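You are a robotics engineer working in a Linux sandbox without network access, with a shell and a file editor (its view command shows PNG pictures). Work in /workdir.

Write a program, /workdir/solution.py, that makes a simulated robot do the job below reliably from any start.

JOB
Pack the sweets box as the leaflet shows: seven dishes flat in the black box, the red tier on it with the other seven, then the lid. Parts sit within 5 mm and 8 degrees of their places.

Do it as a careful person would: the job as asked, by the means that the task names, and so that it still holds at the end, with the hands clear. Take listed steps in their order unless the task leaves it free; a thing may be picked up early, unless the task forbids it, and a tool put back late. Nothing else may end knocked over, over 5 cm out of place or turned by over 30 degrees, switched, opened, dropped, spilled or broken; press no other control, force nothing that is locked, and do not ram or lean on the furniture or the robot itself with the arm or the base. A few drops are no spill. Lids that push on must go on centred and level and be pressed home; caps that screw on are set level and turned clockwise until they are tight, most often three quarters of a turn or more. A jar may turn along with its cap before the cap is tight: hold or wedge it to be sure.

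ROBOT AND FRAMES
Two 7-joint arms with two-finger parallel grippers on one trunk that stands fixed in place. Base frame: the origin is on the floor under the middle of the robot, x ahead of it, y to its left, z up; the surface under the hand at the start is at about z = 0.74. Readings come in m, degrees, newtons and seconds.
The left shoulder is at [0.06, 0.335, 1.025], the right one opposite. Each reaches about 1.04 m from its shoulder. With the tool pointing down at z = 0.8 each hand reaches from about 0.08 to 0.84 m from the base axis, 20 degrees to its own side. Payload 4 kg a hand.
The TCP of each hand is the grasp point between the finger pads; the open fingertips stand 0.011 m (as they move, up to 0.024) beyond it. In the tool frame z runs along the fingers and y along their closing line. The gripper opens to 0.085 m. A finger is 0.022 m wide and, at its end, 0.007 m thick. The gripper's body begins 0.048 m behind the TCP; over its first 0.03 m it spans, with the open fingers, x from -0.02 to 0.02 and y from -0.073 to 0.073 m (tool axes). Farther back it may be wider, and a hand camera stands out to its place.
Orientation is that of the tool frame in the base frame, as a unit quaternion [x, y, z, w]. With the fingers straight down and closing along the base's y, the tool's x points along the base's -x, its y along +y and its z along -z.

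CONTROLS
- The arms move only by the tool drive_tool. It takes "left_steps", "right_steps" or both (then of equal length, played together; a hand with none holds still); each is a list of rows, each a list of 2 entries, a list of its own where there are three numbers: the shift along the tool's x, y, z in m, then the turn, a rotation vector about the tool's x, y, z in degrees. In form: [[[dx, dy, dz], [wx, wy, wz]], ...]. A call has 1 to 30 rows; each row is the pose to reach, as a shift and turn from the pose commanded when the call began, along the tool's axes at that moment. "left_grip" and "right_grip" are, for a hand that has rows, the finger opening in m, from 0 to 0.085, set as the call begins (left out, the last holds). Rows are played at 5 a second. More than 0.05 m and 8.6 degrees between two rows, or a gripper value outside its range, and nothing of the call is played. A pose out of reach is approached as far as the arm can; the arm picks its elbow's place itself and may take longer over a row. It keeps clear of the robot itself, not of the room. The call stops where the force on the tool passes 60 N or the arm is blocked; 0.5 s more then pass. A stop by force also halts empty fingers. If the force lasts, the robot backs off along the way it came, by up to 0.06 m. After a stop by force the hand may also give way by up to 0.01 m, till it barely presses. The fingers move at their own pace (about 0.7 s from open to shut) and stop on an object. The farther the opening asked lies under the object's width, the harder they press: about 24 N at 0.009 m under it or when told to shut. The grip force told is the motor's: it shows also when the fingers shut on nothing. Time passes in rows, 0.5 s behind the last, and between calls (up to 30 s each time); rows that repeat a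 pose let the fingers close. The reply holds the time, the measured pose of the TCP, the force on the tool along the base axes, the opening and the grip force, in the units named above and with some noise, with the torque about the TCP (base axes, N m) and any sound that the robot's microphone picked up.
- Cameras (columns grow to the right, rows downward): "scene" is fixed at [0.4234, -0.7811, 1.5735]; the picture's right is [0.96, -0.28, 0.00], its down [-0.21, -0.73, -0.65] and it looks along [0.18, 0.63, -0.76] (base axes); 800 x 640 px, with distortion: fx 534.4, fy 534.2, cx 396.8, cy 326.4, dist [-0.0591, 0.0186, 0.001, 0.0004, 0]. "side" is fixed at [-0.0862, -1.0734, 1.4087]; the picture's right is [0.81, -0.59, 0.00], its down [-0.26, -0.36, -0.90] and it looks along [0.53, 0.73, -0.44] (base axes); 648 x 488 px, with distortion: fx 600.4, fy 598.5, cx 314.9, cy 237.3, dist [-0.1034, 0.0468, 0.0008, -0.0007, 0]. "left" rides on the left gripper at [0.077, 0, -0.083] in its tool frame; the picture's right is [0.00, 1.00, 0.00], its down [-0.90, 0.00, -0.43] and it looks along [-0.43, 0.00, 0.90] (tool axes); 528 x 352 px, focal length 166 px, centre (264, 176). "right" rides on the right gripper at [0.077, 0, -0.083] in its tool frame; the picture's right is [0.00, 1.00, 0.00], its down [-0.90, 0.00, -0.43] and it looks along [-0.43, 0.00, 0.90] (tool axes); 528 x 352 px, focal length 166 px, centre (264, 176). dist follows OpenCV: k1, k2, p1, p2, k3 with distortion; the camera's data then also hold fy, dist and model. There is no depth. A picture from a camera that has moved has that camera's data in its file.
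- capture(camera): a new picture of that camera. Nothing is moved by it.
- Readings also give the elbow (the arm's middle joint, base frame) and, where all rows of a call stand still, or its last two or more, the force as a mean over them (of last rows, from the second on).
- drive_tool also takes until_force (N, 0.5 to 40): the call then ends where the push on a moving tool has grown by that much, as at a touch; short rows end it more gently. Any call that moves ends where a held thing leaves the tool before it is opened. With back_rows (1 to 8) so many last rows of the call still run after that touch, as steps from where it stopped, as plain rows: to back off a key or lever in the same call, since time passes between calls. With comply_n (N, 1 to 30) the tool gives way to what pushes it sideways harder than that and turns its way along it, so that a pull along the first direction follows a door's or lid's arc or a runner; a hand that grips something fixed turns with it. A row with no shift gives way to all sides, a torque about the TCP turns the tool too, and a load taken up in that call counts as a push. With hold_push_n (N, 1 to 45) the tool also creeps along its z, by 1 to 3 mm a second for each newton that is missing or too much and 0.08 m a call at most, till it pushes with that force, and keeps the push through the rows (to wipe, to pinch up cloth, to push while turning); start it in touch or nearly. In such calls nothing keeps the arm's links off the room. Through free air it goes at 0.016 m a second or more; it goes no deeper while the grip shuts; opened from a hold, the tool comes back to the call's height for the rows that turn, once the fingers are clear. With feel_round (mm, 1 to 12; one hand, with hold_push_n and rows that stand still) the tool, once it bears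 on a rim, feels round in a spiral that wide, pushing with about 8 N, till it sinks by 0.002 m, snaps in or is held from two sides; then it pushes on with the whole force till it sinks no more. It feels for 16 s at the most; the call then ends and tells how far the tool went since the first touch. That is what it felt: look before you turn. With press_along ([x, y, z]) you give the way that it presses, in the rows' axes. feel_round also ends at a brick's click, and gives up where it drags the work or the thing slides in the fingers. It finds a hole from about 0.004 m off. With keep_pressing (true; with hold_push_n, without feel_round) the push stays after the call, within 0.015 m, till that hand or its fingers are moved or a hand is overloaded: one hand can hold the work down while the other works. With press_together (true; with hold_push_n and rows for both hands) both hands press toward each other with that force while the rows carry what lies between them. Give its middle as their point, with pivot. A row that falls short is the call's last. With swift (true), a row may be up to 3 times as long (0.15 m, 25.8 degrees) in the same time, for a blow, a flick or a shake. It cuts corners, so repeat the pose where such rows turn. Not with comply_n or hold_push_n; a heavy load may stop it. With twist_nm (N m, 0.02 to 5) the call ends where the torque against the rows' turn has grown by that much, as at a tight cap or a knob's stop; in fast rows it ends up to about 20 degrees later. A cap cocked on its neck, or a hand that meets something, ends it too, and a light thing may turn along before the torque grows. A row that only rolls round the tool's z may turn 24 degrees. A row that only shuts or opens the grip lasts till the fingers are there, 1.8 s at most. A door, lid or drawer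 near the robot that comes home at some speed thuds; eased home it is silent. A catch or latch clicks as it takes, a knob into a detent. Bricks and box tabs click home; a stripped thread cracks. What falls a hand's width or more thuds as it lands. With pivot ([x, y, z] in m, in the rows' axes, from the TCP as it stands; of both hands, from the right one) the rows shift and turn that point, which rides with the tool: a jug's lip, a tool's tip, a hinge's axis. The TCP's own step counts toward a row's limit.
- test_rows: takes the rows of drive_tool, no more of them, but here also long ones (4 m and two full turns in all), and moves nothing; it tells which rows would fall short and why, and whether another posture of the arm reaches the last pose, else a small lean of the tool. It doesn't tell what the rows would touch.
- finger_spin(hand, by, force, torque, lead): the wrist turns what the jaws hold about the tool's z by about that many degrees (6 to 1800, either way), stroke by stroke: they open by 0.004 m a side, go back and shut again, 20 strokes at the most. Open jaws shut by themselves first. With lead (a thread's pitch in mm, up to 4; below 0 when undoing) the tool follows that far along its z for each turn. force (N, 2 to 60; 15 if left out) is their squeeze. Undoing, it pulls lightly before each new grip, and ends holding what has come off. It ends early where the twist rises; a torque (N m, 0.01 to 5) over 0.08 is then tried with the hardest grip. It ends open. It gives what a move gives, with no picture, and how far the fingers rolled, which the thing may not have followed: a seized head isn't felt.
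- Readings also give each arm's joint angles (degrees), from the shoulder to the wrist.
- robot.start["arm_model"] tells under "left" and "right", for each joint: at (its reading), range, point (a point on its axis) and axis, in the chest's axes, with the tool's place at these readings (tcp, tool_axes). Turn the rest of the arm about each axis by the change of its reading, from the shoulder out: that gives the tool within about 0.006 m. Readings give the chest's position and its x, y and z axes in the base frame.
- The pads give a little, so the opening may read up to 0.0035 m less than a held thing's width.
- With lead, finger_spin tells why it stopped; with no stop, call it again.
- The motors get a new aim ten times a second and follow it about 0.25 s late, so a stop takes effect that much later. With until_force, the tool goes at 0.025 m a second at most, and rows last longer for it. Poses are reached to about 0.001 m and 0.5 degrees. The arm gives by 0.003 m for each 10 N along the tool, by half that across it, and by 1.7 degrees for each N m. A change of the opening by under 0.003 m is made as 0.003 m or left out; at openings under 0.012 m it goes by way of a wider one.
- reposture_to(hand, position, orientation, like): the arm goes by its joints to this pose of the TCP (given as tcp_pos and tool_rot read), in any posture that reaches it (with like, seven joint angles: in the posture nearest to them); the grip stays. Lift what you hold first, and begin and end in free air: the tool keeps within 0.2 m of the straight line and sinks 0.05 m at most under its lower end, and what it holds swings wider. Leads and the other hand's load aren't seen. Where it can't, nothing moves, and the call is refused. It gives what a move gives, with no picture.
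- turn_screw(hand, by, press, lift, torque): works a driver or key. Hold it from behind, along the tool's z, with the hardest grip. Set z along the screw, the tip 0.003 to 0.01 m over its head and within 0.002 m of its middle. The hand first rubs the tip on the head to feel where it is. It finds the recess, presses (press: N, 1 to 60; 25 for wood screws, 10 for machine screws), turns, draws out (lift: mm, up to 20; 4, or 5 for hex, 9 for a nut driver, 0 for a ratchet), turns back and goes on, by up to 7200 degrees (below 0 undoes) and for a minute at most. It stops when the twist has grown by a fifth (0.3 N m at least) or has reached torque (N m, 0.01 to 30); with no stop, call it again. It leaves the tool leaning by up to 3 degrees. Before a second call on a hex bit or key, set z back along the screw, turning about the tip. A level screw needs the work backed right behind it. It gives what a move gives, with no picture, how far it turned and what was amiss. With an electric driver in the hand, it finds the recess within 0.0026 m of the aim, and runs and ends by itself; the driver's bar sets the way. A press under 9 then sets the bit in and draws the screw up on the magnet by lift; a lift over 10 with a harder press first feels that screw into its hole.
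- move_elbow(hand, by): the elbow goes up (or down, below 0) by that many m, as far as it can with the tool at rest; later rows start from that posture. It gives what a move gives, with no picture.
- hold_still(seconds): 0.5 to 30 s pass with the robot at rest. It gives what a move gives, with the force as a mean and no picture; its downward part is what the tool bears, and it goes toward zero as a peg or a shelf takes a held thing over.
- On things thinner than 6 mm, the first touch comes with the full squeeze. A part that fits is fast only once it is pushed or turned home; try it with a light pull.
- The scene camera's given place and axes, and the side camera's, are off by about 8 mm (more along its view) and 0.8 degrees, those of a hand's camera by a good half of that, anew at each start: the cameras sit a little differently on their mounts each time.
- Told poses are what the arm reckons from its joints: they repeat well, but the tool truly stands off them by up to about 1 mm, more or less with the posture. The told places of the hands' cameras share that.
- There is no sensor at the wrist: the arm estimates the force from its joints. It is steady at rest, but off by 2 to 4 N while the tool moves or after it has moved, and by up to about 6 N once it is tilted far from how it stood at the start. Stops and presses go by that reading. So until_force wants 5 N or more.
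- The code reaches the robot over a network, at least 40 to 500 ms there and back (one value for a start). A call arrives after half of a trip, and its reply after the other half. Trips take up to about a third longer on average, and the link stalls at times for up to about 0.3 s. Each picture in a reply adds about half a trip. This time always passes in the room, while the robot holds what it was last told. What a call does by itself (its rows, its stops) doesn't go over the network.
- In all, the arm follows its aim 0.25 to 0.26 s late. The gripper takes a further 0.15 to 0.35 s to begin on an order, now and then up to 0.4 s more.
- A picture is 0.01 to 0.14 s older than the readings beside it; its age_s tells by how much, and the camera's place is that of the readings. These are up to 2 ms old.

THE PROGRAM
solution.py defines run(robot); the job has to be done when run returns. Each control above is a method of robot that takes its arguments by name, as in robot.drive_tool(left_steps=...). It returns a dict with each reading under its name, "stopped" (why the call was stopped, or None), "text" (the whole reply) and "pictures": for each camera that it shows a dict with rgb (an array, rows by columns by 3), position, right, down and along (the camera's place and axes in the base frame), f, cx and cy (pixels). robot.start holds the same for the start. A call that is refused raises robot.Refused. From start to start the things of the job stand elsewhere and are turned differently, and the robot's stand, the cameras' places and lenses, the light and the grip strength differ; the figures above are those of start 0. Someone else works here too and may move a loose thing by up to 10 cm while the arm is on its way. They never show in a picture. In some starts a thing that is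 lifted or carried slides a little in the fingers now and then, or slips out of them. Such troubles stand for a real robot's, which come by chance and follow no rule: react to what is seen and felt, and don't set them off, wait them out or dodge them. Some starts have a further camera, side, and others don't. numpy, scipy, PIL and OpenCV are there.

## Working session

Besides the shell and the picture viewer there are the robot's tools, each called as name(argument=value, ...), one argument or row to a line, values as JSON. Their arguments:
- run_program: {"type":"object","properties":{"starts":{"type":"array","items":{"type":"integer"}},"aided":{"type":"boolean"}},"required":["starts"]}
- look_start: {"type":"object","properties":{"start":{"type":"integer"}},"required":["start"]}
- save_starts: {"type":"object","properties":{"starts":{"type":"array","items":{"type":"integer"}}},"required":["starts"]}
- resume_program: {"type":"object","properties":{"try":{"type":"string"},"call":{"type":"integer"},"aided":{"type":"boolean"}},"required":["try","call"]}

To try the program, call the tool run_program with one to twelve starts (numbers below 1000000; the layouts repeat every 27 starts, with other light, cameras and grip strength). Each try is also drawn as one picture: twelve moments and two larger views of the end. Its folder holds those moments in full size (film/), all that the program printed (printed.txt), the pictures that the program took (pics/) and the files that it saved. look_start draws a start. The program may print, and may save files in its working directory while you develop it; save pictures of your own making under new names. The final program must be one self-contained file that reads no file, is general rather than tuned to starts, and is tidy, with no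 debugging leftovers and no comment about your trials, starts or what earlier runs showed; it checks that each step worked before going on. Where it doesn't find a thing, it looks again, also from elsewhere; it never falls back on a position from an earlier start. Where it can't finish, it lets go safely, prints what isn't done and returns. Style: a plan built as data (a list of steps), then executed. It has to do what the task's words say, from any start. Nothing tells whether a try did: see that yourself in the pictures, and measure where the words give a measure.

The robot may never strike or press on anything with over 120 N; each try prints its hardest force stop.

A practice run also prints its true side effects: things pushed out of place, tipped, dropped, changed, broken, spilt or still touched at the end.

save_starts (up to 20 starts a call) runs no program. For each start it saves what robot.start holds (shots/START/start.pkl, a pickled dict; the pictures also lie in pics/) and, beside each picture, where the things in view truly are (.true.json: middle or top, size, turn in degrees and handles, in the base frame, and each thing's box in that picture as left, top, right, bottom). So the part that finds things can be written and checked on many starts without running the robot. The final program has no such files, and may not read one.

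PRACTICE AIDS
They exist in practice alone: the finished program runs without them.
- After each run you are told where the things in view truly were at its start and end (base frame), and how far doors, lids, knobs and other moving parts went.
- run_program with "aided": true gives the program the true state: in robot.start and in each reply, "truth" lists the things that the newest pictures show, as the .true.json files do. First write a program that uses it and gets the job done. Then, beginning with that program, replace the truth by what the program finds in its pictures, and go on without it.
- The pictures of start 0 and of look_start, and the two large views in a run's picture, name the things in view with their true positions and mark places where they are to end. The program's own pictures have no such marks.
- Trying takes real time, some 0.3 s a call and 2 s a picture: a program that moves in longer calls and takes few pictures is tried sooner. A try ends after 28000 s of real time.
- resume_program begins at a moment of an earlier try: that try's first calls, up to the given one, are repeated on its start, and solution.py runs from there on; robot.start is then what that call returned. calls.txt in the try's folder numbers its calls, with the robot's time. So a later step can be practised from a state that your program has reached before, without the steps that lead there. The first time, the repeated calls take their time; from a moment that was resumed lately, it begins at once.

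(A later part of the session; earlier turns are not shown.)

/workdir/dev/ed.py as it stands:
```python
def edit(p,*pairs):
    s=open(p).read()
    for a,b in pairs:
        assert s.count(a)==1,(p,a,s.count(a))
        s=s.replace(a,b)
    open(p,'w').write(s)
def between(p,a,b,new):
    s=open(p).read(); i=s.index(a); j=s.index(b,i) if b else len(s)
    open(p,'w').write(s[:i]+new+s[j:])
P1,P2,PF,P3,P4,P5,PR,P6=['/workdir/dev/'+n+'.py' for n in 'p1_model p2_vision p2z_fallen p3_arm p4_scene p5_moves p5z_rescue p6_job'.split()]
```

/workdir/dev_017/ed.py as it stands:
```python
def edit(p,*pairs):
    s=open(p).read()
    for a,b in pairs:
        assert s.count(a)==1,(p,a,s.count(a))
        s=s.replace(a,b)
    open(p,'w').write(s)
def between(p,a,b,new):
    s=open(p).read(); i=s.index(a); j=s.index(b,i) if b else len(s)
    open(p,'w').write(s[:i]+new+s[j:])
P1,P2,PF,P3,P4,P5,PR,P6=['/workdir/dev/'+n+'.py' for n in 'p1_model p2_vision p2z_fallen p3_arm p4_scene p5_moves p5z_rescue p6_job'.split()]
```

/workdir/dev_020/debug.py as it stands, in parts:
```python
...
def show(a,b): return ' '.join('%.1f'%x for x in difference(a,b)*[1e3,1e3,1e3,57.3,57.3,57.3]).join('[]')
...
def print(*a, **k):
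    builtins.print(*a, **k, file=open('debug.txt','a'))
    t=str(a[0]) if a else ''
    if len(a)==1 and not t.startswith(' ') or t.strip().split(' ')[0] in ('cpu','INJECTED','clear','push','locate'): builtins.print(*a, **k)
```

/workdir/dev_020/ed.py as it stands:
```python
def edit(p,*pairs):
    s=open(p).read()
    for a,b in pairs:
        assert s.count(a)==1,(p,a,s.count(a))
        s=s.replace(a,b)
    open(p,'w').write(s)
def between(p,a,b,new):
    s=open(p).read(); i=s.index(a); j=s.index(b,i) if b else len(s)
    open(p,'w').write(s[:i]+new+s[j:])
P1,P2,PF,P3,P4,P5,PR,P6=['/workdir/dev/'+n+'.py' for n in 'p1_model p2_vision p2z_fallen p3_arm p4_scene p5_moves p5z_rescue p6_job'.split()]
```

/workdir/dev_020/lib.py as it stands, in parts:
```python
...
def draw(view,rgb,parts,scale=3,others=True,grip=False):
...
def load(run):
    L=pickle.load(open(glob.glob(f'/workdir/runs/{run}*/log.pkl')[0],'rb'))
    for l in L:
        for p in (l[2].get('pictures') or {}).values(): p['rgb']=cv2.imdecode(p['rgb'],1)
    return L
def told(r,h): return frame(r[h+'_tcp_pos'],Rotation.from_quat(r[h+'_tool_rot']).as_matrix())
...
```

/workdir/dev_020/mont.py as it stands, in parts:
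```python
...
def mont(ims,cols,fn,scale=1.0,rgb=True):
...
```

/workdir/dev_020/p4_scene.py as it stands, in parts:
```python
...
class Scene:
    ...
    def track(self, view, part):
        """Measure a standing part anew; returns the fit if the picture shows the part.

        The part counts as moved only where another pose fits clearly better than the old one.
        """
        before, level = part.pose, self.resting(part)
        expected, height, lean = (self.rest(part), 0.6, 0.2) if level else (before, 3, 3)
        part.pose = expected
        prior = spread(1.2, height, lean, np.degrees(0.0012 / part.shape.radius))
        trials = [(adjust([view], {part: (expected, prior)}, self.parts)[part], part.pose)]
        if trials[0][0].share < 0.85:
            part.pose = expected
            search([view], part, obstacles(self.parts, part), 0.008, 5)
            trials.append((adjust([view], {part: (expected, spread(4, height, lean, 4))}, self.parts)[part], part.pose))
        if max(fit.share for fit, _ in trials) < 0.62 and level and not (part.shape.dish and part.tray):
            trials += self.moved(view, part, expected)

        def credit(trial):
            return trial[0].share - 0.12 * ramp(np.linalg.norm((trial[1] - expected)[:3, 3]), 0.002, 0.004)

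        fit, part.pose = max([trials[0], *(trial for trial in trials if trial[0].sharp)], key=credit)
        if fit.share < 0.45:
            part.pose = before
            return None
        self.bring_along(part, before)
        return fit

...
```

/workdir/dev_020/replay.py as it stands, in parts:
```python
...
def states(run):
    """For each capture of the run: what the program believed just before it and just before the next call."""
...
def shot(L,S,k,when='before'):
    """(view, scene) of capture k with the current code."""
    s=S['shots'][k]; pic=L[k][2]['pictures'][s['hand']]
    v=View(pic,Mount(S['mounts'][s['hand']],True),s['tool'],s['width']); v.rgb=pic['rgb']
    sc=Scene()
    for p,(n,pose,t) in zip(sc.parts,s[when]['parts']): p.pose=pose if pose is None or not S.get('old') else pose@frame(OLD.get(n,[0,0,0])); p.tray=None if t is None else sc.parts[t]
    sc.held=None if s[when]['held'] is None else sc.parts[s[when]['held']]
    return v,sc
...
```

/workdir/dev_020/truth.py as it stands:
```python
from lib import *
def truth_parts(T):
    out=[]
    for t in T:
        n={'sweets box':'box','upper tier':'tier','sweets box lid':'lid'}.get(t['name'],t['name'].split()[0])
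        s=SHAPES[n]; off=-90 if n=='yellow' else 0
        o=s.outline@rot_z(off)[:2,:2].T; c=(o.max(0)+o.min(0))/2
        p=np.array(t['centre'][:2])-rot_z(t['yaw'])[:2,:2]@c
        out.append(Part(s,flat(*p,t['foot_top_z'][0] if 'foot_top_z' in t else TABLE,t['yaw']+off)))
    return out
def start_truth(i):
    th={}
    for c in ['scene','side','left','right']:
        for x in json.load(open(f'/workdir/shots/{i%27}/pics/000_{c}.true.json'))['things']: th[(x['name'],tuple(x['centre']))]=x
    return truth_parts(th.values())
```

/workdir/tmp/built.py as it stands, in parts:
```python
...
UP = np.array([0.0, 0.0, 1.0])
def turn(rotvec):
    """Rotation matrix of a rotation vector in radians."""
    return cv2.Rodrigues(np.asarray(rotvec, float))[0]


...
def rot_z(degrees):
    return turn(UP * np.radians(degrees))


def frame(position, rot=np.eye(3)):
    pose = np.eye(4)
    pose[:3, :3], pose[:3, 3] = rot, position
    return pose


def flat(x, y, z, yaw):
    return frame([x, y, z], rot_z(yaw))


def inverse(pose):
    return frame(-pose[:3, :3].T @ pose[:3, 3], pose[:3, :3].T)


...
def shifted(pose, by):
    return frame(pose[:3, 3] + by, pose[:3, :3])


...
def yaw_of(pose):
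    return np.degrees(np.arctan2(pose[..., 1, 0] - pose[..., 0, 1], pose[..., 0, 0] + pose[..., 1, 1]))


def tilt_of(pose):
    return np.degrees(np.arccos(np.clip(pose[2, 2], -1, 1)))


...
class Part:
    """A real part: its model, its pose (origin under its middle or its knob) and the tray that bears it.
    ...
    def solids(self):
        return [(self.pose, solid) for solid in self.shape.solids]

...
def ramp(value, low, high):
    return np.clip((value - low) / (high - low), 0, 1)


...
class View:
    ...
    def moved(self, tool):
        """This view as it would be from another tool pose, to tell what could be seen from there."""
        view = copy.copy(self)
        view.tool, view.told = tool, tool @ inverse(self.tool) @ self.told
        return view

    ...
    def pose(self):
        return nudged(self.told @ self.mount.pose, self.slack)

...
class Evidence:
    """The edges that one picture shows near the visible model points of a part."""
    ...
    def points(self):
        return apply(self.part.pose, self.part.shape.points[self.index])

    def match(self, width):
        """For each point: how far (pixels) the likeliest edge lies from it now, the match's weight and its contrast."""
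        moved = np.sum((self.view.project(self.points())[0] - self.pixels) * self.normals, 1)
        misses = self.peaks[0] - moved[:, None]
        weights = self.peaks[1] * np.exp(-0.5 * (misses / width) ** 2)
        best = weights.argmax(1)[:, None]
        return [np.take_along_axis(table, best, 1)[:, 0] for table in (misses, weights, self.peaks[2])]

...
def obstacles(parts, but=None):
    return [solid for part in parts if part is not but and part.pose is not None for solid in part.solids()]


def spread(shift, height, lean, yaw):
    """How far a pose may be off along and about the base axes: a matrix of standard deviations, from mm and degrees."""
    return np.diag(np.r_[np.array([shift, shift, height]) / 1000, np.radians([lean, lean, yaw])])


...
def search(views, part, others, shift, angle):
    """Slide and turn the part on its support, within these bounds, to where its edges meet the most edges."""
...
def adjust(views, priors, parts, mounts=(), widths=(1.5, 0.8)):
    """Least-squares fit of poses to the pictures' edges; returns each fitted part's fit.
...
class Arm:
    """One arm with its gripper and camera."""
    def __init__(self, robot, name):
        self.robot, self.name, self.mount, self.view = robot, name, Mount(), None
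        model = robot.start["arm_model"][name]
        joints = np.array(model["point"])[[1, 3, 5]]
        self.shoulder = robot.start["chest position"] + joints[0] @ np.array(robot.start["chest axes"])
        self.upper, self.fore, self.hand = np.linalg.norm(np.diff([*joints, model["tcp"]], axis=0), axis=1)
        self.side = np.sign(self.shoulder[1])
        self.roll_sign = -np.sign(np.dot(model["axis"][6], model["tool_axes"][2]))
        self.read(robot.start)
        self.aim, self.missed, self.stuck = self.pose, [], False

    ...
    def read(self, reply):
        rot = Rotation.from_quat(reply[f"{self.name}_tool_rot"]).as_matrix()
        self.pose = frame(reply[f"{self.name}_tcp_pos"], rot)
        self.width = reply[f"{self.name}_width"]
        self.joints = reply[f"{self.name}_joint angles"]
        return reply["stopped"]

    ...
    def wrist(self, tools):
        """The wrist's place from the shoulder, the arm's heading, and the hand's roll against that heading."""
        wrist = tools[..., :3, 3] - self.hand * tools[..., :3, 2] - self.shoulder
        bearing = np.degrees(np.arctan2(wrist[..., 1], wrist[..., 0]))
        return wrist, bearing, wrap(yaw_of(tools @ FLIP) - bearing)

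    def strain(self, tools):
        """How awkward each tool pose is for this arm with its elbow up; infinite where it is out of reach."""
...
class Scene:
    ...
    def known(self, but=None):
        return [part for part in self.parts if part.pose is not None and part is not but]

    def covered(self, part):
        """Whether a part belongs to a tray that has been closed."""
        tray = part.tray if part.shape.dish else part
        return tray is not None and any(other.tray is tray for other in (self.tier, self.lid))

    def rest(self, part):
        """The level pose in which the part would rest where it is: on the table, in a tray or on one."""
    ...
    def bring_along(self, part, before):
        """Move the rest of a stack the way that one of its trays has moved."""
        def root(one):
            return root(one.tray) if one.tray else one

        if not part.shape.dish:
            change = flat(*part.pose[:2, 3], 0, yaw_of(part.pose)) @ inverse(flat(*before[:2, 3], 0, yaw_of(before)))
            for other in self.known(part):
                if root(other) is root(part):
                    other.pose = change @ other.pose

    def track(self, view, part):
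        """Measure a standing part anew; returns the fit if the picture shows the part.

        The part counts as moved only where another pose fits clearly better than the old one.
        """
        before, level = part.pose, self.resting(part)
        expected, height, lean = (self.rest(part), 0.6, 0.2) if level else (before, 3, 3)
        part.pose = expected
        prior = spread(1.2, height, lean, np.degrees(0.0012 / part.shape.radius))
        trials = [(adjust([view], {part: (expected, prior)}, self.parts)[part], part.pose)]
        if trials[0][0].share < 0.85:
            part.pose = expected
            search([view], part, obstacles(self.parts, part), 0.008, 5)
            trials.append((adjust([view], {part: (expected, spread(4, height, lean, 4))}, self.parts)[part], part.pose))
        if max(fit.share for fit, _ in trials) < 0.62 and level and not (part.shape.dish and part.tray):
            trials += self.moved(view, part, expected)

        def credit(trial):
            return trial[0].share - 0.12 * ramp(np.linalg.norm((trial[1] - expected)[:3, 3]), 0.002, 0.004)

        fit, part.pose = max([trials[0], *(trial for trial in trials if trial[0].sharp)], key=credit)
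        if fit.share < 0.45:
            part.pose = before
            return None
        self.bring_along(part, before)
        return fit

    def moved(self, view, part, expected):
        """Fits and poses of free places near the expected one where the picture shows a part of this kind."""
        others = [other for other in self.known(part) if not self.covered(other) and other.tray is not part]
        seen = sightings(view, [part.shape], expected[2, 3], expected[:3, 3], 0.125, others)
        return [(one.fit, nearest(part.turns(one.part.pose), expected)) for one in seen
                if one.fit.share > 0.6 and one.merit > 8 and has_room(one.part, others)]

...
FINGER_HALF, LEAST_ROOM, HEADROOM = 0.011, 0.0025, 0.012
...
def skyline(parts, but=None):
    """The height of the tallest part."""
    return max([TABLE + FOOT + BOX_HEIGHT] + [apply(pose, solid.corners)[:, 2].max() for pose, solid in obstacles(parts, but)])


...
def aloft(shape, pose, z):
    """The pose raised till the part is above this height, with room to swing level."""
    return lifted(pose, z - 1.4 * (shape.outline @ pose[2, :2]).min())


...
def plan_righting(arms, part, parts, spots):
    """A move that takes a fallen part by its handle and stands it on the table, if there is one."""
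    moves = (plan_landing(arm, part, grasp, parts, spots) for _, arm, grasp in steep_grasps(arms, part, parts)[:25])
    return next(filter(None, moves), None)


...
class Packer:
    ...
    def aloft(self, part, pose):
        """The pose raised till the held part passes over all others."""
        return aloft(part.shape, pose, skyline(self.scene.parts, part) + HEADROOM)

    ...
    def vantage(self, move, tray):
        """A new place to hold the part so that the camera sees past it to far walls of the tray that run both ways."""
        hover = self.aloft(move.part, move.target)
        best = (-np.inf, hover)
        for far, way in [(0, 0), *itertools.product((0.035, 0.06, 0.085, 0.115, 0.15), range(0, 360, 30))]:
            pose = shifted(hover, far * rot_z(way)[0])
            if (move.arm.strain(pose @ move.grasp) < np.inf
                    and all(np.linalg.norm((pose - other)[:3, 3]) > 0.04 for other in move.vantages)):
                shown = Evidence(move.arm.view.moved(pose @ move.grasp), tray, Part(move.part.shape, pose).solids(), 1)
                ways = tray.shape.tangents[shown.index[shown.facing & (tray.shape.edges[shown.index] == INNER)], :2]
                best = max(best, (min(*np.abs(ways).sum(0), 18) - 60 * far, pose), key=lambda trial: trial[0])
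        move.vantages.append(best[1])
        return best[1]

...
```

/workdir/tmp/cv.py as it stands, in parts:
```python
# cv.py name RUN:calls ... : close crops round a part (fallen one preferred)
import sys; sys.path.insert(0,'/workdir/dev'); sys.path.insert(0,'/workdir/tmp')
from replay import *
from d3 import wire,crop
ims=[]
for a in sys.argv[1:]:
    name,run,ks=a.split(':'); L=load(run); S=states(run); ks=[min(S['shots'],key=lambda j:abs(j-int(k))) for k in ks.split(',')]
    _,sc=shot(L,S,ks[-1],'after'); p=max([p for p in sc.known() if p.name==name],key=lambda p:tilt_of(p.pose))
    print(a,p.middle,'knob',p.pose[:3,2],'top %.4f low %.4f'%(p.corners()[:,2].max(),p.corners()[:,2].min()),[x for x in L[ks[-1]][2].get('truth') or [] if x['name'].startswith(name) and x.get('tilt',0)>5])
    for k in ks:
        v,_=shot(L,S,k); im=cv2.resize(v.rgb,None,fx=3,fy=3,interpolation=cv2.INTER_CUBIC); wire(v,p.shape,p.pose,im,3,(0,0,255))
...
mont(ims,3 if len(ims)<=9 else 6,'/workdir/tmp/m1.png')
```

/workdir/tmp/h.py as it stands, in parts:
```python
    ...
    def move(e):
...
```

View /workdir/tmp/m1.png

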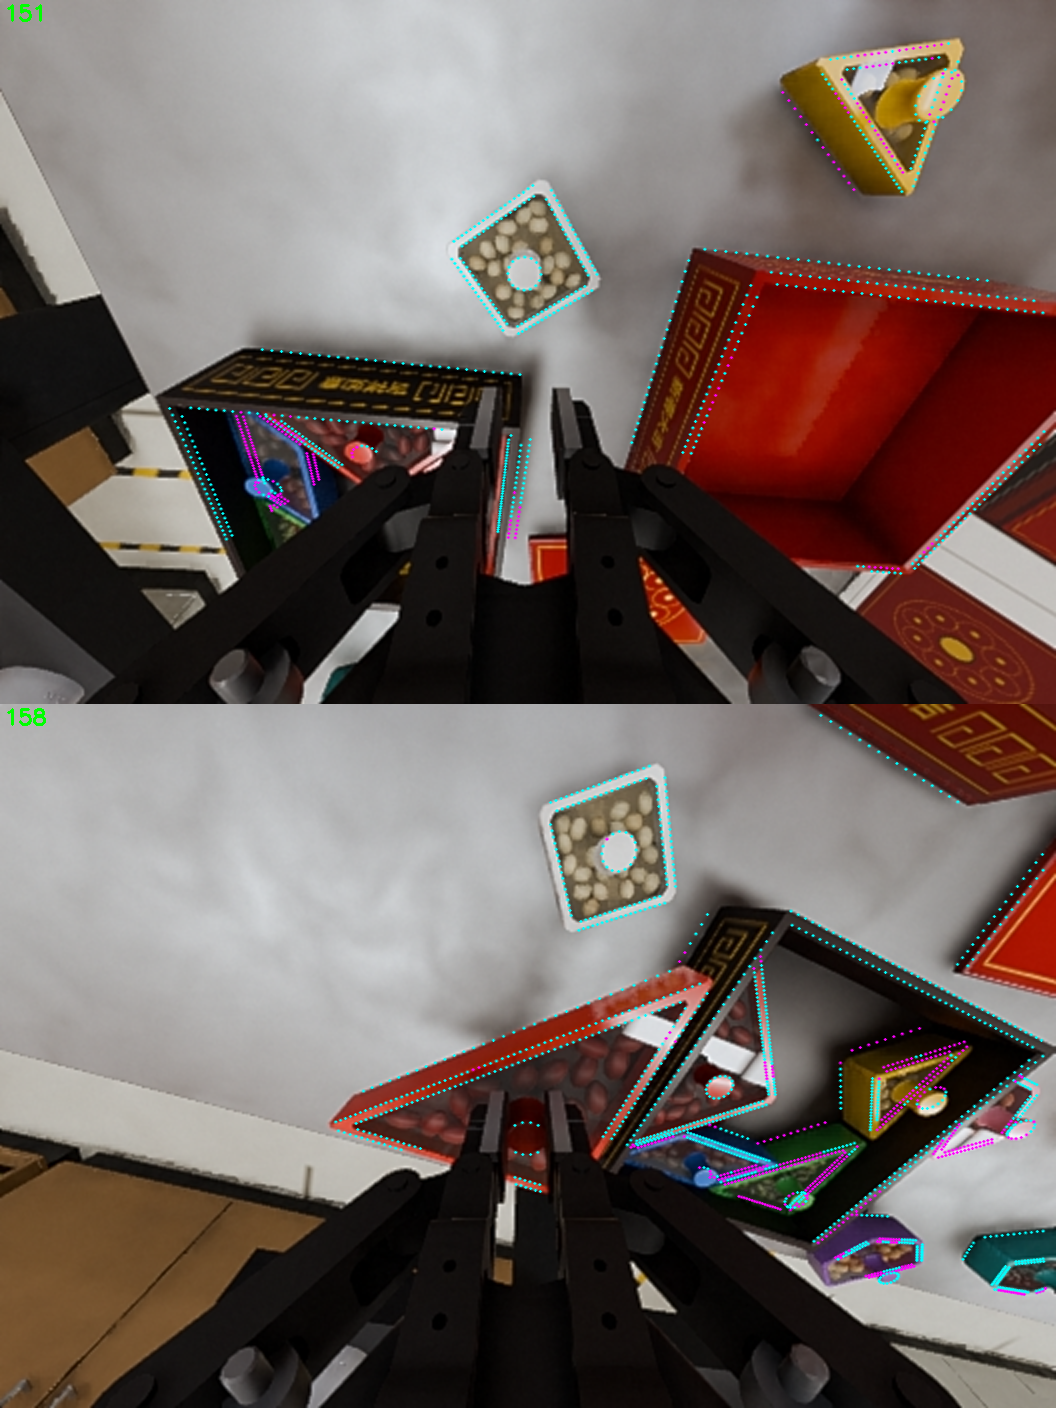

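```bash
cd /workdir && cat dev/lib.py && cat > tmp/jumps.py <<'EOF'
import sys,glob; sys.path.insert(0,'/workdir/dev')
from replay import *
for fn in sorted(sum([glob.glob(f'/workdir/runs/{r}_*/states.pkl') for r in sys.argv[1:]],[])):
    run=fn.split('/')[-2]; S=pickle.load(open(fn,'rb')); out=[]
    for k,s in sorted(S['shots'].items()):
        for i,((n,a,t),(_,b,_)) in enumerate(zip(s['before']['parts'],s['after']['parts'])):
            if a is None or b is None or s['before']['held']==i: continue
            if i>=3 and t is not None:
                ta,tb=s['before']['parts'][t][1],s['after']['parts'][t][1]
                if ta is None or tb is None: continue
                a,b=inverse(ta)@a,inverse(tb)@b
            elif t is not None and i==0: continue
            d=np.linalg.norm((a-b)[:2,3])
            if d>0.0028 and (i<3 or t is not None): out.append('%d:%s%s %.1f'%(k,n,'*' if t is not None else '',d*1e3))
    print(run,len(S['shots']),', '.join(out))
EOF
OMP_NUM_THREADS=1 python3 tmp/jumps.py 016 017 018 019 021
```

```text
import sys,pickle,json,time,os,glob
sys.path.insert(0,'/workdir/dev')
src=''.join(open(f).read() for f in sorted(glob.glob('/workdir/dev/p[0-9]*_*.py')))
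open('/workdir/tmp/built.py','w').write(src); sys.path.insert(0,'/workdir/tmp')
from built import *
import built
from mont import mont
np.set_printoptions(precision=3,suppress=True,linewidth=170)
def draw(view,rgb,parts,scale=3,others=True,grip=False):
    im=cv2.resize(rgb,None,fx=scale,fy=scale,interpolation=cv2.INTER_CUBIC)
    for p in parts:
        if p.pose is None: continue
        oth=[s for q in parts if q is not p and q.pose is not None for s in q.solids()]
        e=Evidence(view,p,oth,3)
        if not len(e.index): continue
        m,w,_=e.match(1.0)
        for u,ww in zip(e.pixels,w):
            cv2.circle(im,(int((u[0]+.5)*scale*16-8),int((u[1]+.5)*scale*16-8)),14,(0,255,255) if ww>0.3 else (255,0,255),-1,cv2.LINE_AA,4)
    if grip:
        for pose,s in [(view.tool@a,b) for a,b in view.fingers]:
            uv,d=view.project(apply(pose,s.corners)); 
            hull=cv2.convexHull(np.int32(np.clip((uv+.5)*scale,-5000,5000))); cv2.polylines(im,[hull],True,(255,255,0),1)
    return im
def load(run):
    L=pickle.load(open(glob.glob(f'/workdir/runs/{run}*/log.pkl')[0],'rb'))
    for l in L:
        for p in (l[2].get('pictures') or {}).values(): p['rgb']=cv2.imdecode(p['rgb'],1)
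    return L
def told(r,h): return frame(r[h+'_tcp_pos'],Rotation.from_quat(r[h+'_tool_rot']).as_matrix())
def mmdeg(d): return np.r_[d[:3]*1000,np.degrees(d[3:])]
def views_of(L):
    M={h:Mount() for h in('left','right')}; out=[]; last=L[0][2]
    for n,kw,r in L:
        if n!='capture' and 'clock' in r: last=r
        for h,p in (r.get('pictures') or {}).items():
            v=View(p,M[h],told(last,h),last[h+'_width']); v.rgb=p['rgb']; v.hand=h; v.truth=r.get('truth'); out.append(v)
    return out,M
built.show=show=lambda a,b: ' '.join('%.1f'%x for x in difference(a,b)*[1e3,1e3,1e3,57.3,57.3,57.3]).join('[]')
021_start11 71 102:red* 3.1, 102:red* 3.2, 102:blue* 3.4, 108:box 3.0, 108:red* 3.1, 108:red* 3.0
021_start12 77 
021_start14 68 60:box 6.9, 60:red* 6.6, 60:red* 7.2, 66:box 6.8, 66:red* 7.2, 66:red* 6.8
021_start15 86 
021_start16 103 151:box 4.9, 151:red* 6.2, 158:box 6.5, 158:red* 3.2, 172:box 4.3, 172:red* 5.2, 172:yellow* 3.4
021_start17 105 85:box 5.0, 85:red* 4.6, 85:red* 4.6, 100:box 5.0, 100:red* 4.9, 100:red* 3.9
```

```bash
cd /workdir && cat > tmp/tr.py <<'EOF'
import sys; sys.path.insert(0,'/workdir/dev')
from replay import *
ims=[]
for arg in sys.argv[1:]:
    run,k=arg.split(':'); k=int(k); L=load(run); S=states(run); v,sc=shot(L,S,k)
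    part=sc.box; expected=sc.rest(part); part.pose=expected
    def rep(tag,fit):
        e=Evidence(v,part,obstacles(sc.parts,part),3); m,w,_=e.match(1.0); ed=part.shape.edges[e.index]; wall=np.round(np.degrees(np.arctan2(*part.shape.points[e.index,1::-1].T))/90)%4
        print(run,k,tag,'%.2f %d'%(fit.share,fit.count),show(part.pose,expected),' '.join('%s%d%s:%d/%.2f'%('OIB'[a],b,'f' if e.facing[(ed==a)&(wall==b)].mean()>.5 else '',((ed==a)&(wall==b)).sum(),w[(ed==a)&(wall==b)].mean()) for b in range(4) for a in range(3) if ((ed==a)&(wall==b)).any()))
        ims.append(draw(v,np.uint8(255*(v.rgb/255)**0.7),[part],1.5))
    rep('stay',adjust([v],{part:(expected,spread(1.2,.6,.2,np.degrees(0.0012/part.shape.radius)))},sc.parts)[part])
    part.pose=expected; search([v],part,obstacles(sc.parts,part),0.008,5)
    rep('move',adjust([v],{part:(expected,spread(4,.6,.2,4))},sc.parts)[part])
mont(ims,2,'/workdir/tmp/m1.png')
EOF
OMP_NUM_THREADS=1 python3 tmp/tr.py 021_start11:102 021_start14:60 021_start16:151 021_start17:85
```

```text
021_start11 102 stay 0.59 125 [-0.5 -0.3 0.4 0.1 0.0 -0.1] I0:41/0.86 O1:4/1.00 I1f:5/0.85 O3:38/0.76 I3f:37/0.05
021_start11 102 move 0.62 119 [6.4 1.7 -0.1 -0.0 -0.0 0.0] I0:41/0.86 O1:1/0.00 I1f:2/0.01 O3:38/0.97 I3f:37/0.03
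021_start14 60 stay 0.53 168 [-0.4 0.3 -0.1 -0.1 -0.4 -0.1] O0:34/0.54 I0f:35/0.08 I1:37/0.60 B1f:29/0.51 I2:20/0.82 B2f:17/0.94
021_start14 60 move 0.65 174 [5.4 4.4 0.3 -0.1 0.0 0.0] O0:33/0.03 I0f:35/0.92 I1:37/0.92 B1f:29/0.66 I2:21/0.97 B2f:17/0.32
021_start16 151 stay 0.82 153 [-0.4 0.6 0.1 0.1 -0.0 -0.1] O1:21/0.54 I1f:14/0.94 I2:33/0.74 B2f:29/0.94 O3:28/0.95 I3f:25/0.80
021_start16 151 move 0.82 155 [-0.5 0.7 0.1 0.1 -0.0 -0.1] O1:21/0.54 I1f:14/0.94 I2:33/0.74 B2f:29/0.93 O3:28/0.94 I3f:25/0.80
021_start17 85 stay 0.56 232 [-0.3 -0.2 -0.7 -0.0 -0.3 -0.0] I0f:10/0.02 I1:35/0.51 B1f:29/0.31 I2:41/0.64 B2f:29/0.91 O3:43/0.92 I3f:41/0.19
021_start17 85 move 0.72 214 [4.9 0.5 2.5 -0.0 0.5 -0.3] I0f:1/0.15 I1:32/0.96 B1f:28/0.44 I2:41/0.63 B2f:29/0.88 O3:43/0.91 I3f:41/0.49
```

View /workdir/tmp/m1.png

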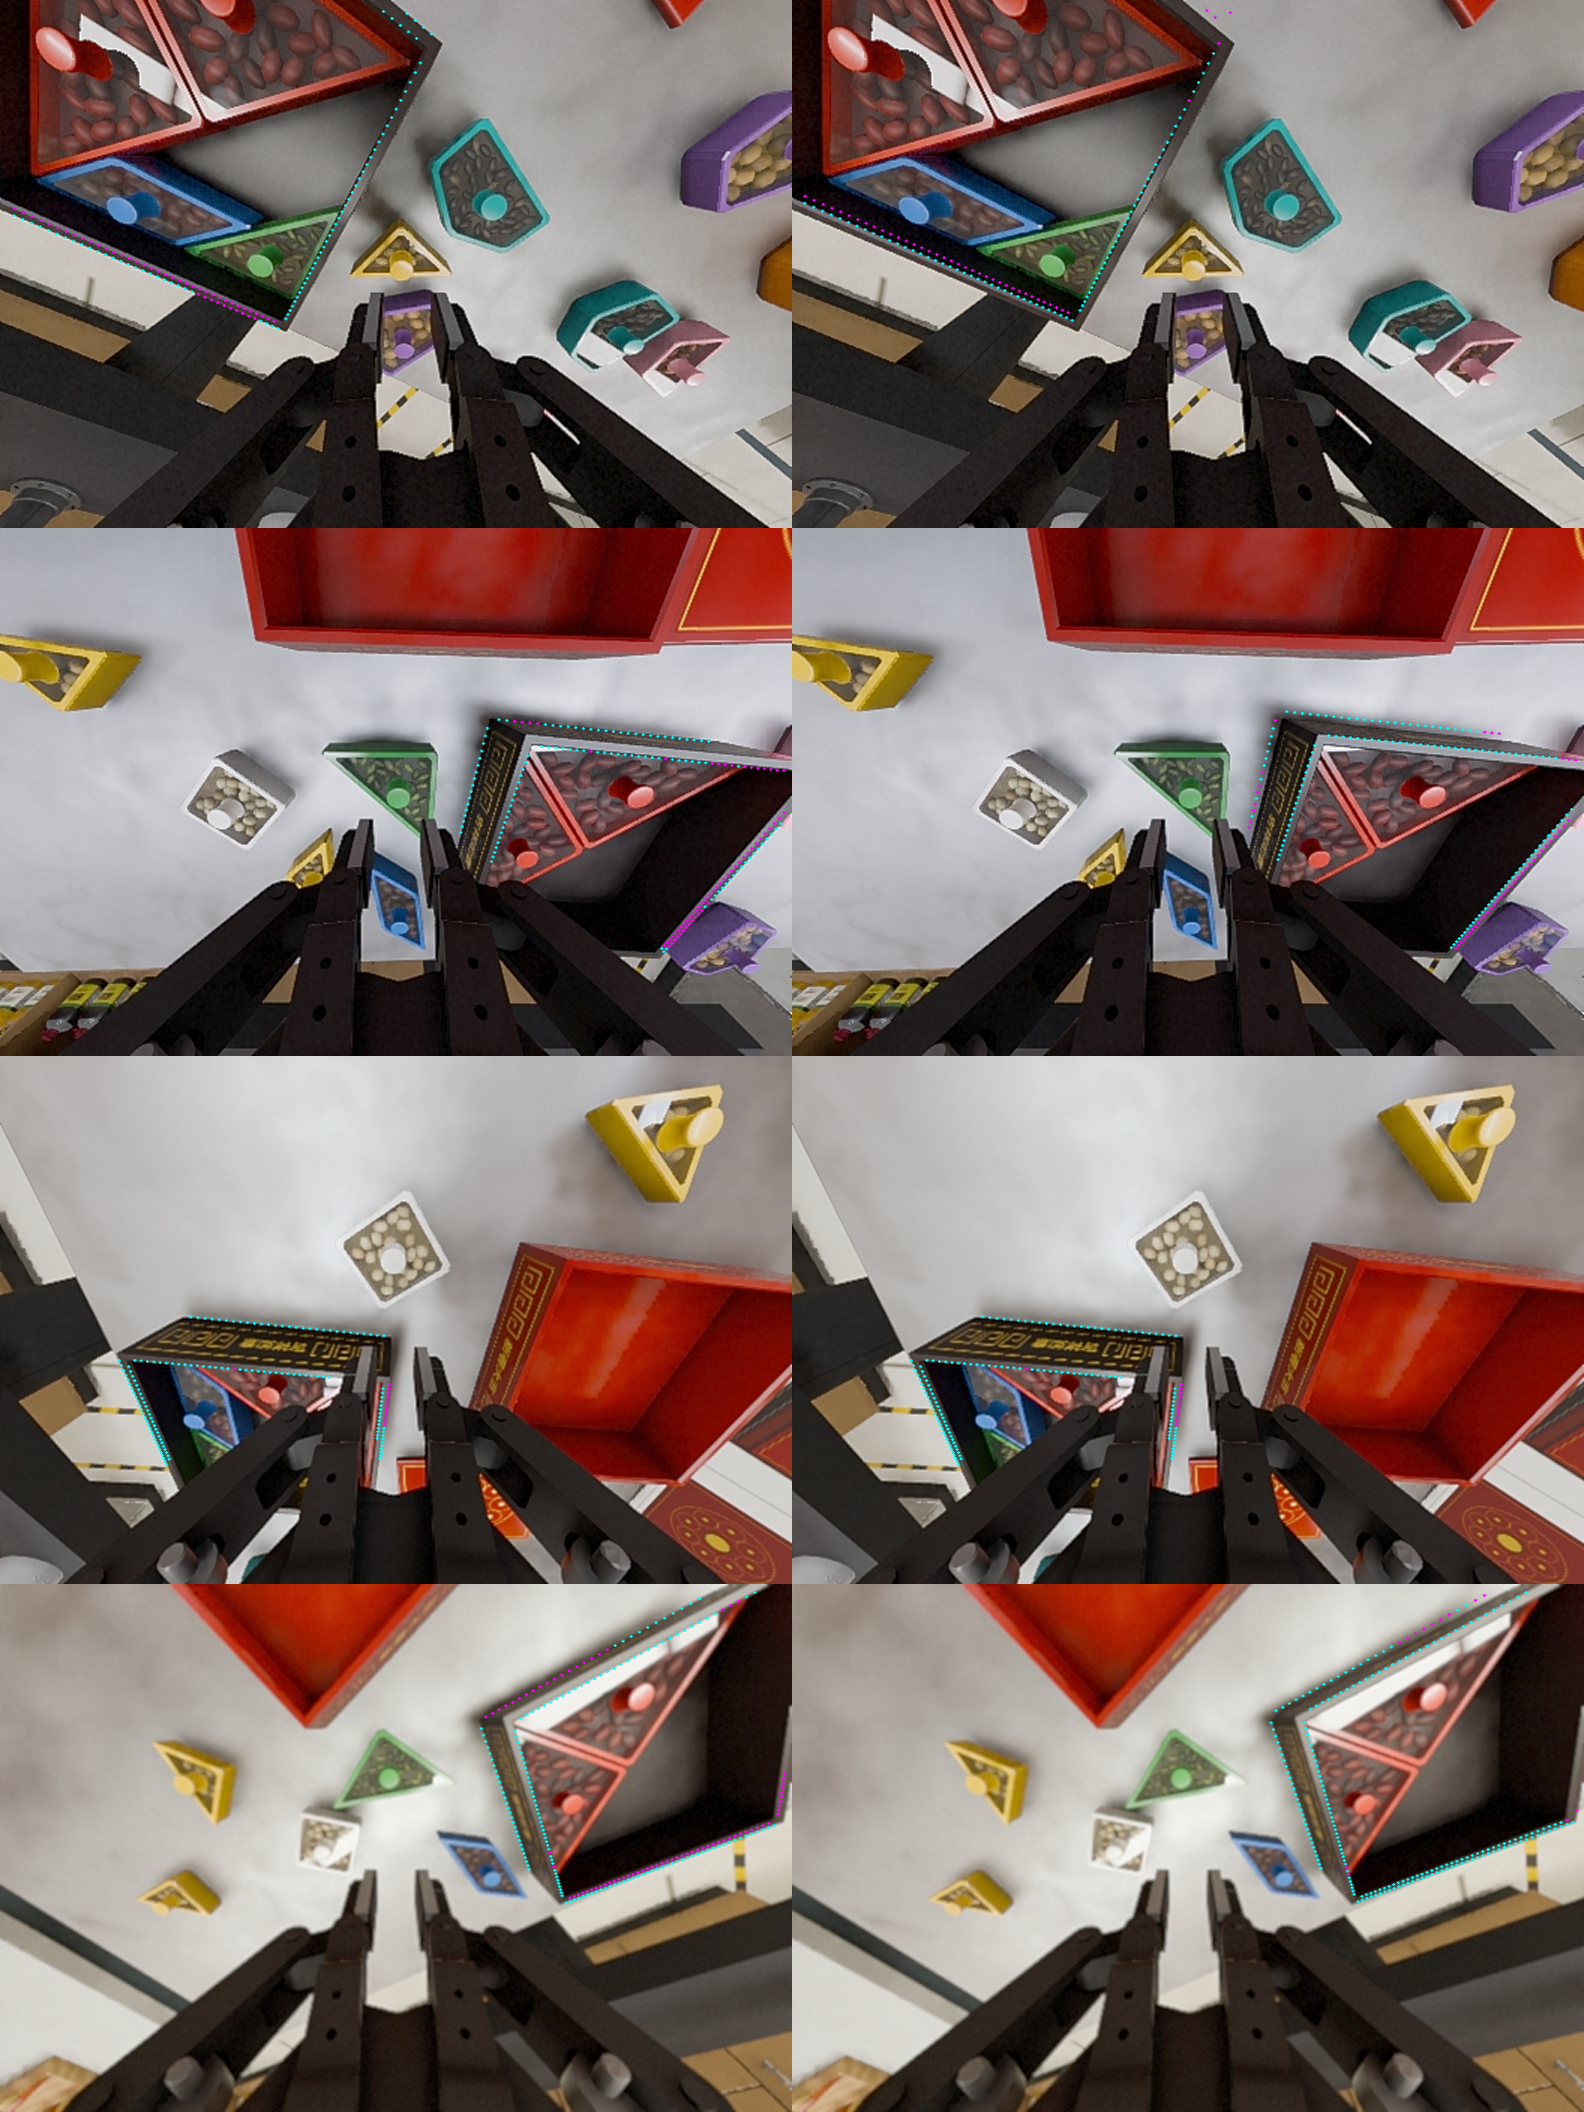

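```bash
cd /workdir && cat > tmp/tj.py <<'EOF'
# tray tracking: false jumps from a right belief, and corrections of a wrong belief
import sys; sys.path.insert(0,'/workdir/dev')
from replay import *
rng=np.random.default_rng(0); tot=dict(n=0,jump=0,m=0,miss=0); t0=time.process_time()
for run in sys.argv[1:]:
    L=load(run); S=states(run); ks=sorted(k for k,s in S['shots'].items() if s['before']['parts'][0][1] is not None)
    out=[]
    for k in ks:
        v,sc=shot(L,S,k)
        for i,part in enumerate((sc.box,sc.tier)):
            if part.pose is None or sc.covered(part) or part is sc.held: continue
            near=[S['shots'][j]['after']['parts'][i][1] for j in ks if abs(j-k)<45]; near=np.array([p[:2,3] for p in near if p is not None and np.linalg.norm((p-part.pose)[:3,3])<0.015])
            if np.linalg.norm(np.median(near,0)-part.pose[:2,3])>0.0015: continue
            if np.linalg.norm((part.pose - v.pose)[:2, 3]) > 0.1 + part.shape.radius or len(Evidence(v, part, obstacles(sc.parts, part), 1).index) <= max(30, 0.15 * len(part.shape.points)): continue
            keep=[p.pose for p in sc.parts]; ref=part.pose
            fit=sc.track(v,part); d=np.linalg.norm((part.pose-ref)[:2,3]); tot['n']+=1
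            if d>0.0025: tot['jump']+=1; out.append('%d:%s jump %.1f'%(k,part.name,d*1e3))
            if sc.held and (i==0 or part.tray):
              for size in (0.003,0.005):
                for p,q in zip(sc.parts,keep): p.pose=q
                part.pose=shifted(ref,size*rot_z(rng.uniform(0,360))[0]); sc.bring_along(part,ref)
                fit=sc.track(v,part); d=np.linalg.norm((part.pose-ref)[:2,3]); tot['m']+=1
                if d>0.0022 and fit and fit.sharp: tot['miss']+=1; out.append('%d:%s miss %.1f/%.0f'%(k,part.name,d*1e3,size*1e3))
            for p,q in zip(sc.parts,keep): p.pose=q
    print(run,', '.join(out))
print(tot,round(time.process_time()-t0))
EOF
export OMP_NUM_THREADS=1; python3 tmp/tj.py 021_start11 021_start12 021_start14 021_start15 021_start16 021_start17
python3 - <<'EOF'
import sys; sys.path.insert(0,'/workdir/dev')
from ed import *
edit(P4,('''        def credit(trial):
            return trial[0].share - 0.12 * ramp(np.linalg.norm((trial[1] - expected)[:3, 3]), 0.002, 0.004)
''','''        def credit(trial):
            walls, change = Part(part.shape, trial[1]).solids(), slide(before, trial[1])
            weights = [Evidence(view, Part(dish.shape, change @ dish.pose), walls, 4).match(1.5)[1]
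                       for dish in self.known() if dish.tray is part]
            share = (trial[0].weight + sum(map(np.sum, weights))) / max(trial[0].count + sum(map(len, weights)), 25)
            return share - 0.12 * ramp(np.linalg.norm((trial[1] - expected)[:3, 3]), 0.002, 0.004)
'''),('''            change = flat(*part.pose[:2, 3], 0, yaw_of(part.pose)) @ inverse(flat(*before[:2, 3], 0, yaw_of(before)))
            for other in self.known(part):
                if root(other) is root(part):
                    other.pose = change @ other.pose
''','''            for other in self.known(part):
                if root(other) is root(part):
                    other.pose = slide(before, part.pose) @ other.pose
'''),('''        The part counts as moved only where another pose fits clearly better than the old one.
''','''        The part counts as moved only where another pose fits it, and the dishes in it, clearly better than the old one.
'''))
edit(P1,('''def tilt_of(pose):''','''def slide(before, after):
    """The level motion that leads from one pose to the other."""
    return flat(*after[:2, 3], 0, yaw_of(after)) @ inverse(flat(*before[:2, 3], 0, yaw_of(before)))


def tilt_of(pose):'''))
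EOF
python3 tmp/tj.py 021_start11 021_start12 021_start14 021_start15 021_start16 021_start17
```

```text
021_start11 
021_start12 221:tier miss 4.3/5
021_start14 60:box jump 6.9
021_start15 110:box miss 5.1/3, 110:box miss 6.8/5, 328:tier miss 7.0/5
021_start16 74:box miss 2.6/3, 87:box miss 4.8/5, 146:box jump 6.3
021_start17 85:box jump 5.0
{'n': 292, 'jump': 3, 'm': 188, 'miss': 6} 37
021_start11 152:box miss 4.2/5
021_start12 278:tier miss 2.4/3, 278:tier miss 2.6/5
021_start14 134:box miss 4.7/5, 250:tier miss 2.2/5
021_start15 110:box miss 4.7/5, 153:box miss 4.1/5, 328:tier miss 7.0/5
021_start16 74:box miss 2.6/3
021_start17 381:tier miss 4.1/5
{'n': 292, 'jump': 0, 'm': 188, 'miss': 10} 43
```

```bash
cd /workdir && export OMP_NUM_THREADS=1; cp dev/p4_scene.py /tmp/p4.bak && python3 - <<'EOF'
import sys; sys.path.insert(0,'/workdir/dev')
from ed import *
edit(P4,('''        fit, part.pose = max([trials[0]''','''        self.info = [(round(t[0].share, 2), t[0].count, t[0].sharp, round(credit(t), 2), show(t[1], expected)) for t in trials]
        fit, part.pose = max([trials[0]'''))
s=open('tmp/tj.py').read().replace("d*1e3,size*1e3))","d*1e3,size*1e3)+str(sc.info).replace('np.float64','').replace('np.','')+'\\n')")
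open('tmp/tj2.py','w').write(s)
EOF
python3 tmp/tj2.py 021_start11 021_start12 021_start14 021_start15 021_start16 021_start17; cp /tmp/p4.bak dev/p4_scene.py
```

```text
021_start11 152:box miss 4.2/5[((0.72), 164, True_, (0.13), '[-0.7 1.7 -0.1 -0.0 -0.1 -0.1]'), ((0.88), 170, True_, (0.06), '[-5.4 1.2 0.3 0.0 -0.1 -0.1]')]

021_start12 278:tier miss 2.4/3[((0.69), 171, True_, (0.18), '[1.9 -0.7 0.1 0.1 0.1 0.0]'), ((0.9), 173, True_, (0.17), '[2.3 1.8 0.5 0.0 0.0 -0.0]')]
, 278:tier miss 2.6/5[((0.7), 172, True_, (0.12), '[-2.2 2.2 0.3 0.1 0.0 -0.0]'), ((0.9), 173, True_, (0.11), '[-1.8 4.8 0.5 0.0 0.0 -0.0]')]

021_start14 134:box miss 4.7/5[((0.72), 168, True_, (0.14), '[-0.1 -1.6 0.1 0.0 -0.0 -0.0]'), ((0.91), 173, True_, (0.12), '[-4.7 -1.2 0.1 -0.0 -0.0 -0.0]')]
, 250:tier miss 2.2/5[((0.74), 157, True_, (0.19), '[0.6 -2.7 0.5 0.0 0.0 -0.0]'), ((0.92), 159, True_, (0.15), '[0.5 -5.7 0.2 -0.0 -0.0 -0.0]')]

021_start15 110:box miss 4.7/5[((0.6), 192, True_, (0.43), '[0.1 -1.8 -0.0 -0.1 -0.0 -0.1]'), ((0.6), 192, True_, (0.43), '[0.1 -1.9 -0.0 -0.1 -0.0 -0.1]'), ((0.64), 189, True_, (0.45), '[-0.9 9.7 -0.3 -0.0 -0.0 -0.1]')]
, 153:box miss 4.1/5[((0.51), 155, True_, (0.14), '[-0.5 -1.4 0.3 -0.1 -0.1 -0.0]'), ((0.83), 152, True_, (0.07), '[-4.9 -1.7 0.2 -0.1 -0.0 0.0]')]
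, 328:tier miss 7.0/5[((0.89), 90, True_, (0.12), '[-2.3 -1.7 -0.6 -0.1 0.0 0.3]')]

021_start16 74:box miss 2.6/3[((0.56), 195, True_, (0.56), '[0.0 0.4 -0.1 0.0 -0.1 0.2]'), ((0.66), 195, True_, (0.54), '[0.6 4.4 0.1 0.0 -0.1 0.1]')]

021_start17 381:tier miss 4.1/5[((0.54), 176, True_, (0.14), '[-0.1 -2.8 -0.0 -0.0 0.1 -0.1]'), ((0.88), 174, True_, (0.14), '[-4.3 -2.9 -0.2 0.0 0.0 -0.0]')]

{'n': 292, 'jump': 0, 'm': 188, 'miss': 10} 50
```

```bash
cd /workdir && export OMP_NUM_THREADS=1; python3 - <<'EOF'
import sys; sys.path.insert(0,'/workdir/dev')
from ed import *
edit(P4,('''            walls, change = Part(part.shape, trial[1]).solids(), slide(before, trial[1])
            weights = [Evidence(view, Part(dish.shape, change @ dish.pose), walls, 4).match(1.5)[1]
                       for dish in self.known() if dish.tray is part]
''','''            load = [Part(dish.shape, slide(before, trial[1]) @ dish.pose) for dish in self.known() if dish.tray is part]
            others = [Part(part.shape, trial[1]), *load, *filter(None, [self.held])]
            weights = [Evidence(view, dish, obstacles(others, dish), 4).match(1.5)[1] for dish in load]
'''))
EOF
cp dev/p4_scene.py /tmp/p4.bak; python3 - <<'EOF'
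import sys; sys.path.insert(0,'/workdir/dev')
from ed import *
edit(P4,('''        fit, part.pose = max([trials[0]''','''        self.info = [(round(t[0].share, 2), t[0].count, t[0].sharp, round(credit(t), 2), show(t[1], expected)) for t in trials]
        fit, part.pose = max([trials[0]'''))
EOF
python3 tmp/tj2.py 021_start11 021_start12 021_start14 021_start15 021_start16 021_start17; cp /tmp/p4.bak dev/p4_scene.py;  python3 tmp/cv.py x:021_start15:110,328 2>&1 | tail -1; python3 tmp/ov.py 021_start15 110,328 1.5 2 after 0.7
```

```text
021_start11 
021_start12 
021_start14 
021_start15 110:box miss 4.7/5[((0.6), 192, True_, (0.43), '[0.1 -1.8 -0.0 -0.1 -0.0 -0.1]'), ((0.6), 192, True_, (0.44), '[0.1 -1.9 -0.0 -0.1 -0.0 -0.1]'), ((0.64), 189, True_, (0.45), '[-0.9 9.7 -0.3 -0.0 -0.0 -0.1]')]
, 328:tier miss 7.0/5[((0.89), 90, True_, (0.83), '[-2.3 -1.7 -0.6 -0.1 0.0 0.3]')]

021_start16 74:box miss 2.6/3[((0.56), 195, True_, (0.56), '[0.0 0.4 -0.1 0.0 -0.1 0.2]'), ((0.66), 195, True_, (0.54), '[0.6 4.4 0.1 0.0 -0.1 0.1]')]

021_start17 
{'n': 292, 'jump': 0, 'm': 188, 'miss': 3} 53
ValueError: max() iterable argument is empty
ok
```

View /workdir/tmp/m1.png

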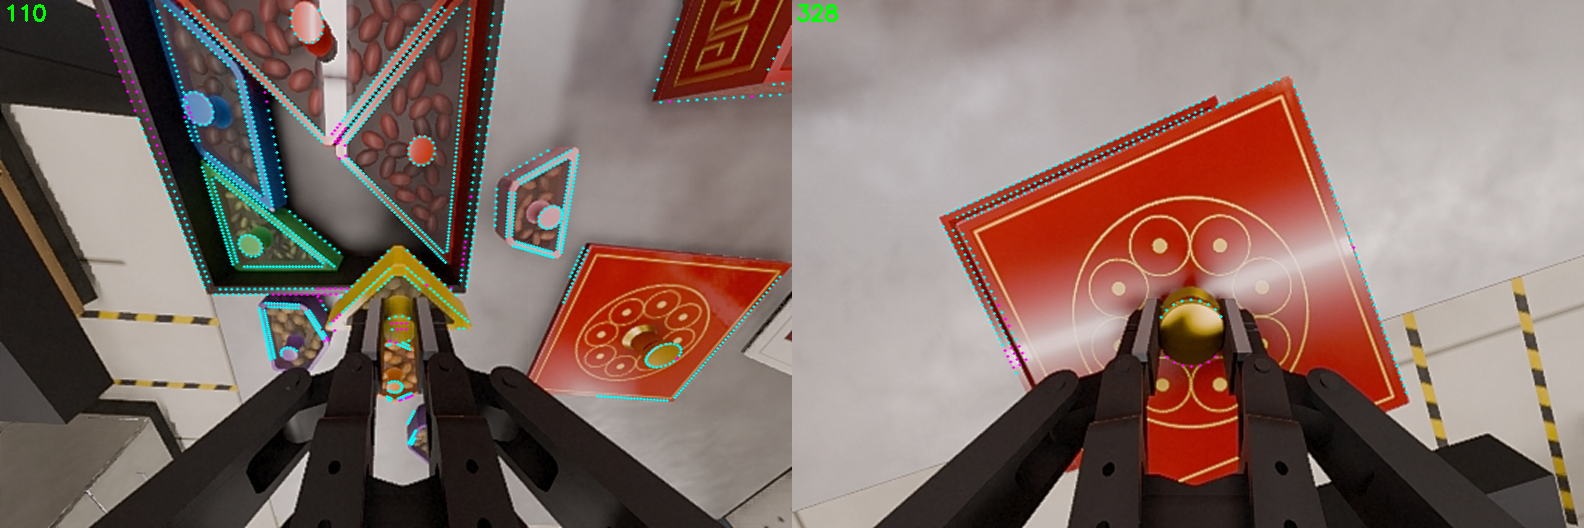

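```bash
cd /workdir && export OMP_NUM_THREADS=1; python3 - <<'EOF'
import sys; sys.path.insert(0,'/workdir/dev')
from ed import *
edit(P6,('''                shown = Evidence(move.arm.view.moved(pose @ move.grasp), tray, Part(move.part.shape, pose).solids(), 1)
''','''                screen = Part(move.part.shape, shifted(pose, 0.008 * UP))
                shown = Evidence(move.arm.view.moved(pose @ move.grasp), tray, screen.solids(), 1)
'''))
from replay import *
L=load('021_start17')
class R: start=L[0][2]
arm=Arm(R,'right'); print(arm.upper,arm.fore,arm.hand,arm.shoulder, L[0][2]['arm_model']['right']['range'])
a=told(L[298][2],'right')
for row in L[299][1]['right_steps'][::2]:
    t=a@frame(row[0],turn(np.radians(row[1]))); w,b,r=arm.wrist(t); print(t[:3,3],t[:3,2],round(np.linalg.norm(w),3),round(r),arm.strain(t))
t=told(L[299][2],'right'); w,b,r=arm.wrist(t); print(t[:3,3],t[:3,2],round(np.linalg.norm(w),3),round(r),arm.strain(t))
S=states('021_start17'); v,sc=shot(L,S,293,'after'); p=[p for p in sc.parts if tilt_of(p.pose)>20][0]
m=plan_righting({arm:0},p,sc.parts,S['spots']); print(m.cost,m.target,(m.target@m.grasp), skyline(sc.parts,p), aloft(p.shape,m.target,skyline(sc.parts,p)+HEADROOM)@m.grasp)
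EOF
```

```text
0.4207944034798942 0.31441097309095306 0.3095002100160838 [ 0.058 -0.335  1.025] [[-175.0, 175.0], [-126.0, 126.0], [-175.0, 175.0], [2.0, 145.0], [-175.0, 175.0], [-117.0, 117.0], [-175.0, 175.0]]
[ 0.663 -0.49   0.919] [ 0.098 -0.237 -0.966] 0.612 -13 9.414270748759816e-05
[ 0.662 -0.491  0.924] [-0.037 -0.269 -0.962] 0.65 -10 3.646060082014526e-05
[ 0.66  -0.492  0.929] [-0.18  -0.314 -0.932] 0.688 -5 0.38900700125886745
[ 0.659 -0.494  0.934] [-0.31  -0.38  -0.871] 0.721 2 inf
[ 0.657 -0.497  0.938] [-0.395 -0.464 -0.793] 0.739 13 inf
[ 0.656 -0.501  0.94 ] [-0.411 -0.549 -0.728] 0.739 26 inf
[ 0.655 -0.505  0.941] [-0.37  -0.612 -0.699] 0.724 40 inf
[ 0.654 -0.508  0.941] [-0.304 -0.641 -0.705] 0.704 53 inf
[ 0.653 -0.512  0.94 ] [-0.237 -0.641 -0.731] 0.684 64 inf
[ 0.652 -0.515  0.939] [-0.174 -0.619 -0.766] 0.666 73 0.11724841593338908
[ 0.657 -0.495  0.937] [-0.377 -0.438 -0.816] 0.735 10 inf
1.0977771300673815 [[-0.925 -0.348 -0.152  0.656]
 [ 0.373 -0.756 -0.538 -0.501]
 [ 0.073 -0.554  0.829  0.755]
 [ 0.     0.     0.     1.   ]] [[ 0.208  0.963 -0.174  0.652]
 [ 0.737 -0.271 -0.619 -0.515]
 [-0.643  0.    -0.766  0.804]
 [ 0.     0.     0.     1.   ]] 0.8561524376553564 [[ 0.208  0.963 -0.174  0.652]
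 [ 0.737 -0.271 -0.619 -0.515]
 [-0.643  0.    -0.766  0.939]
 [ 0.     0.     0.     1.   ]]
```

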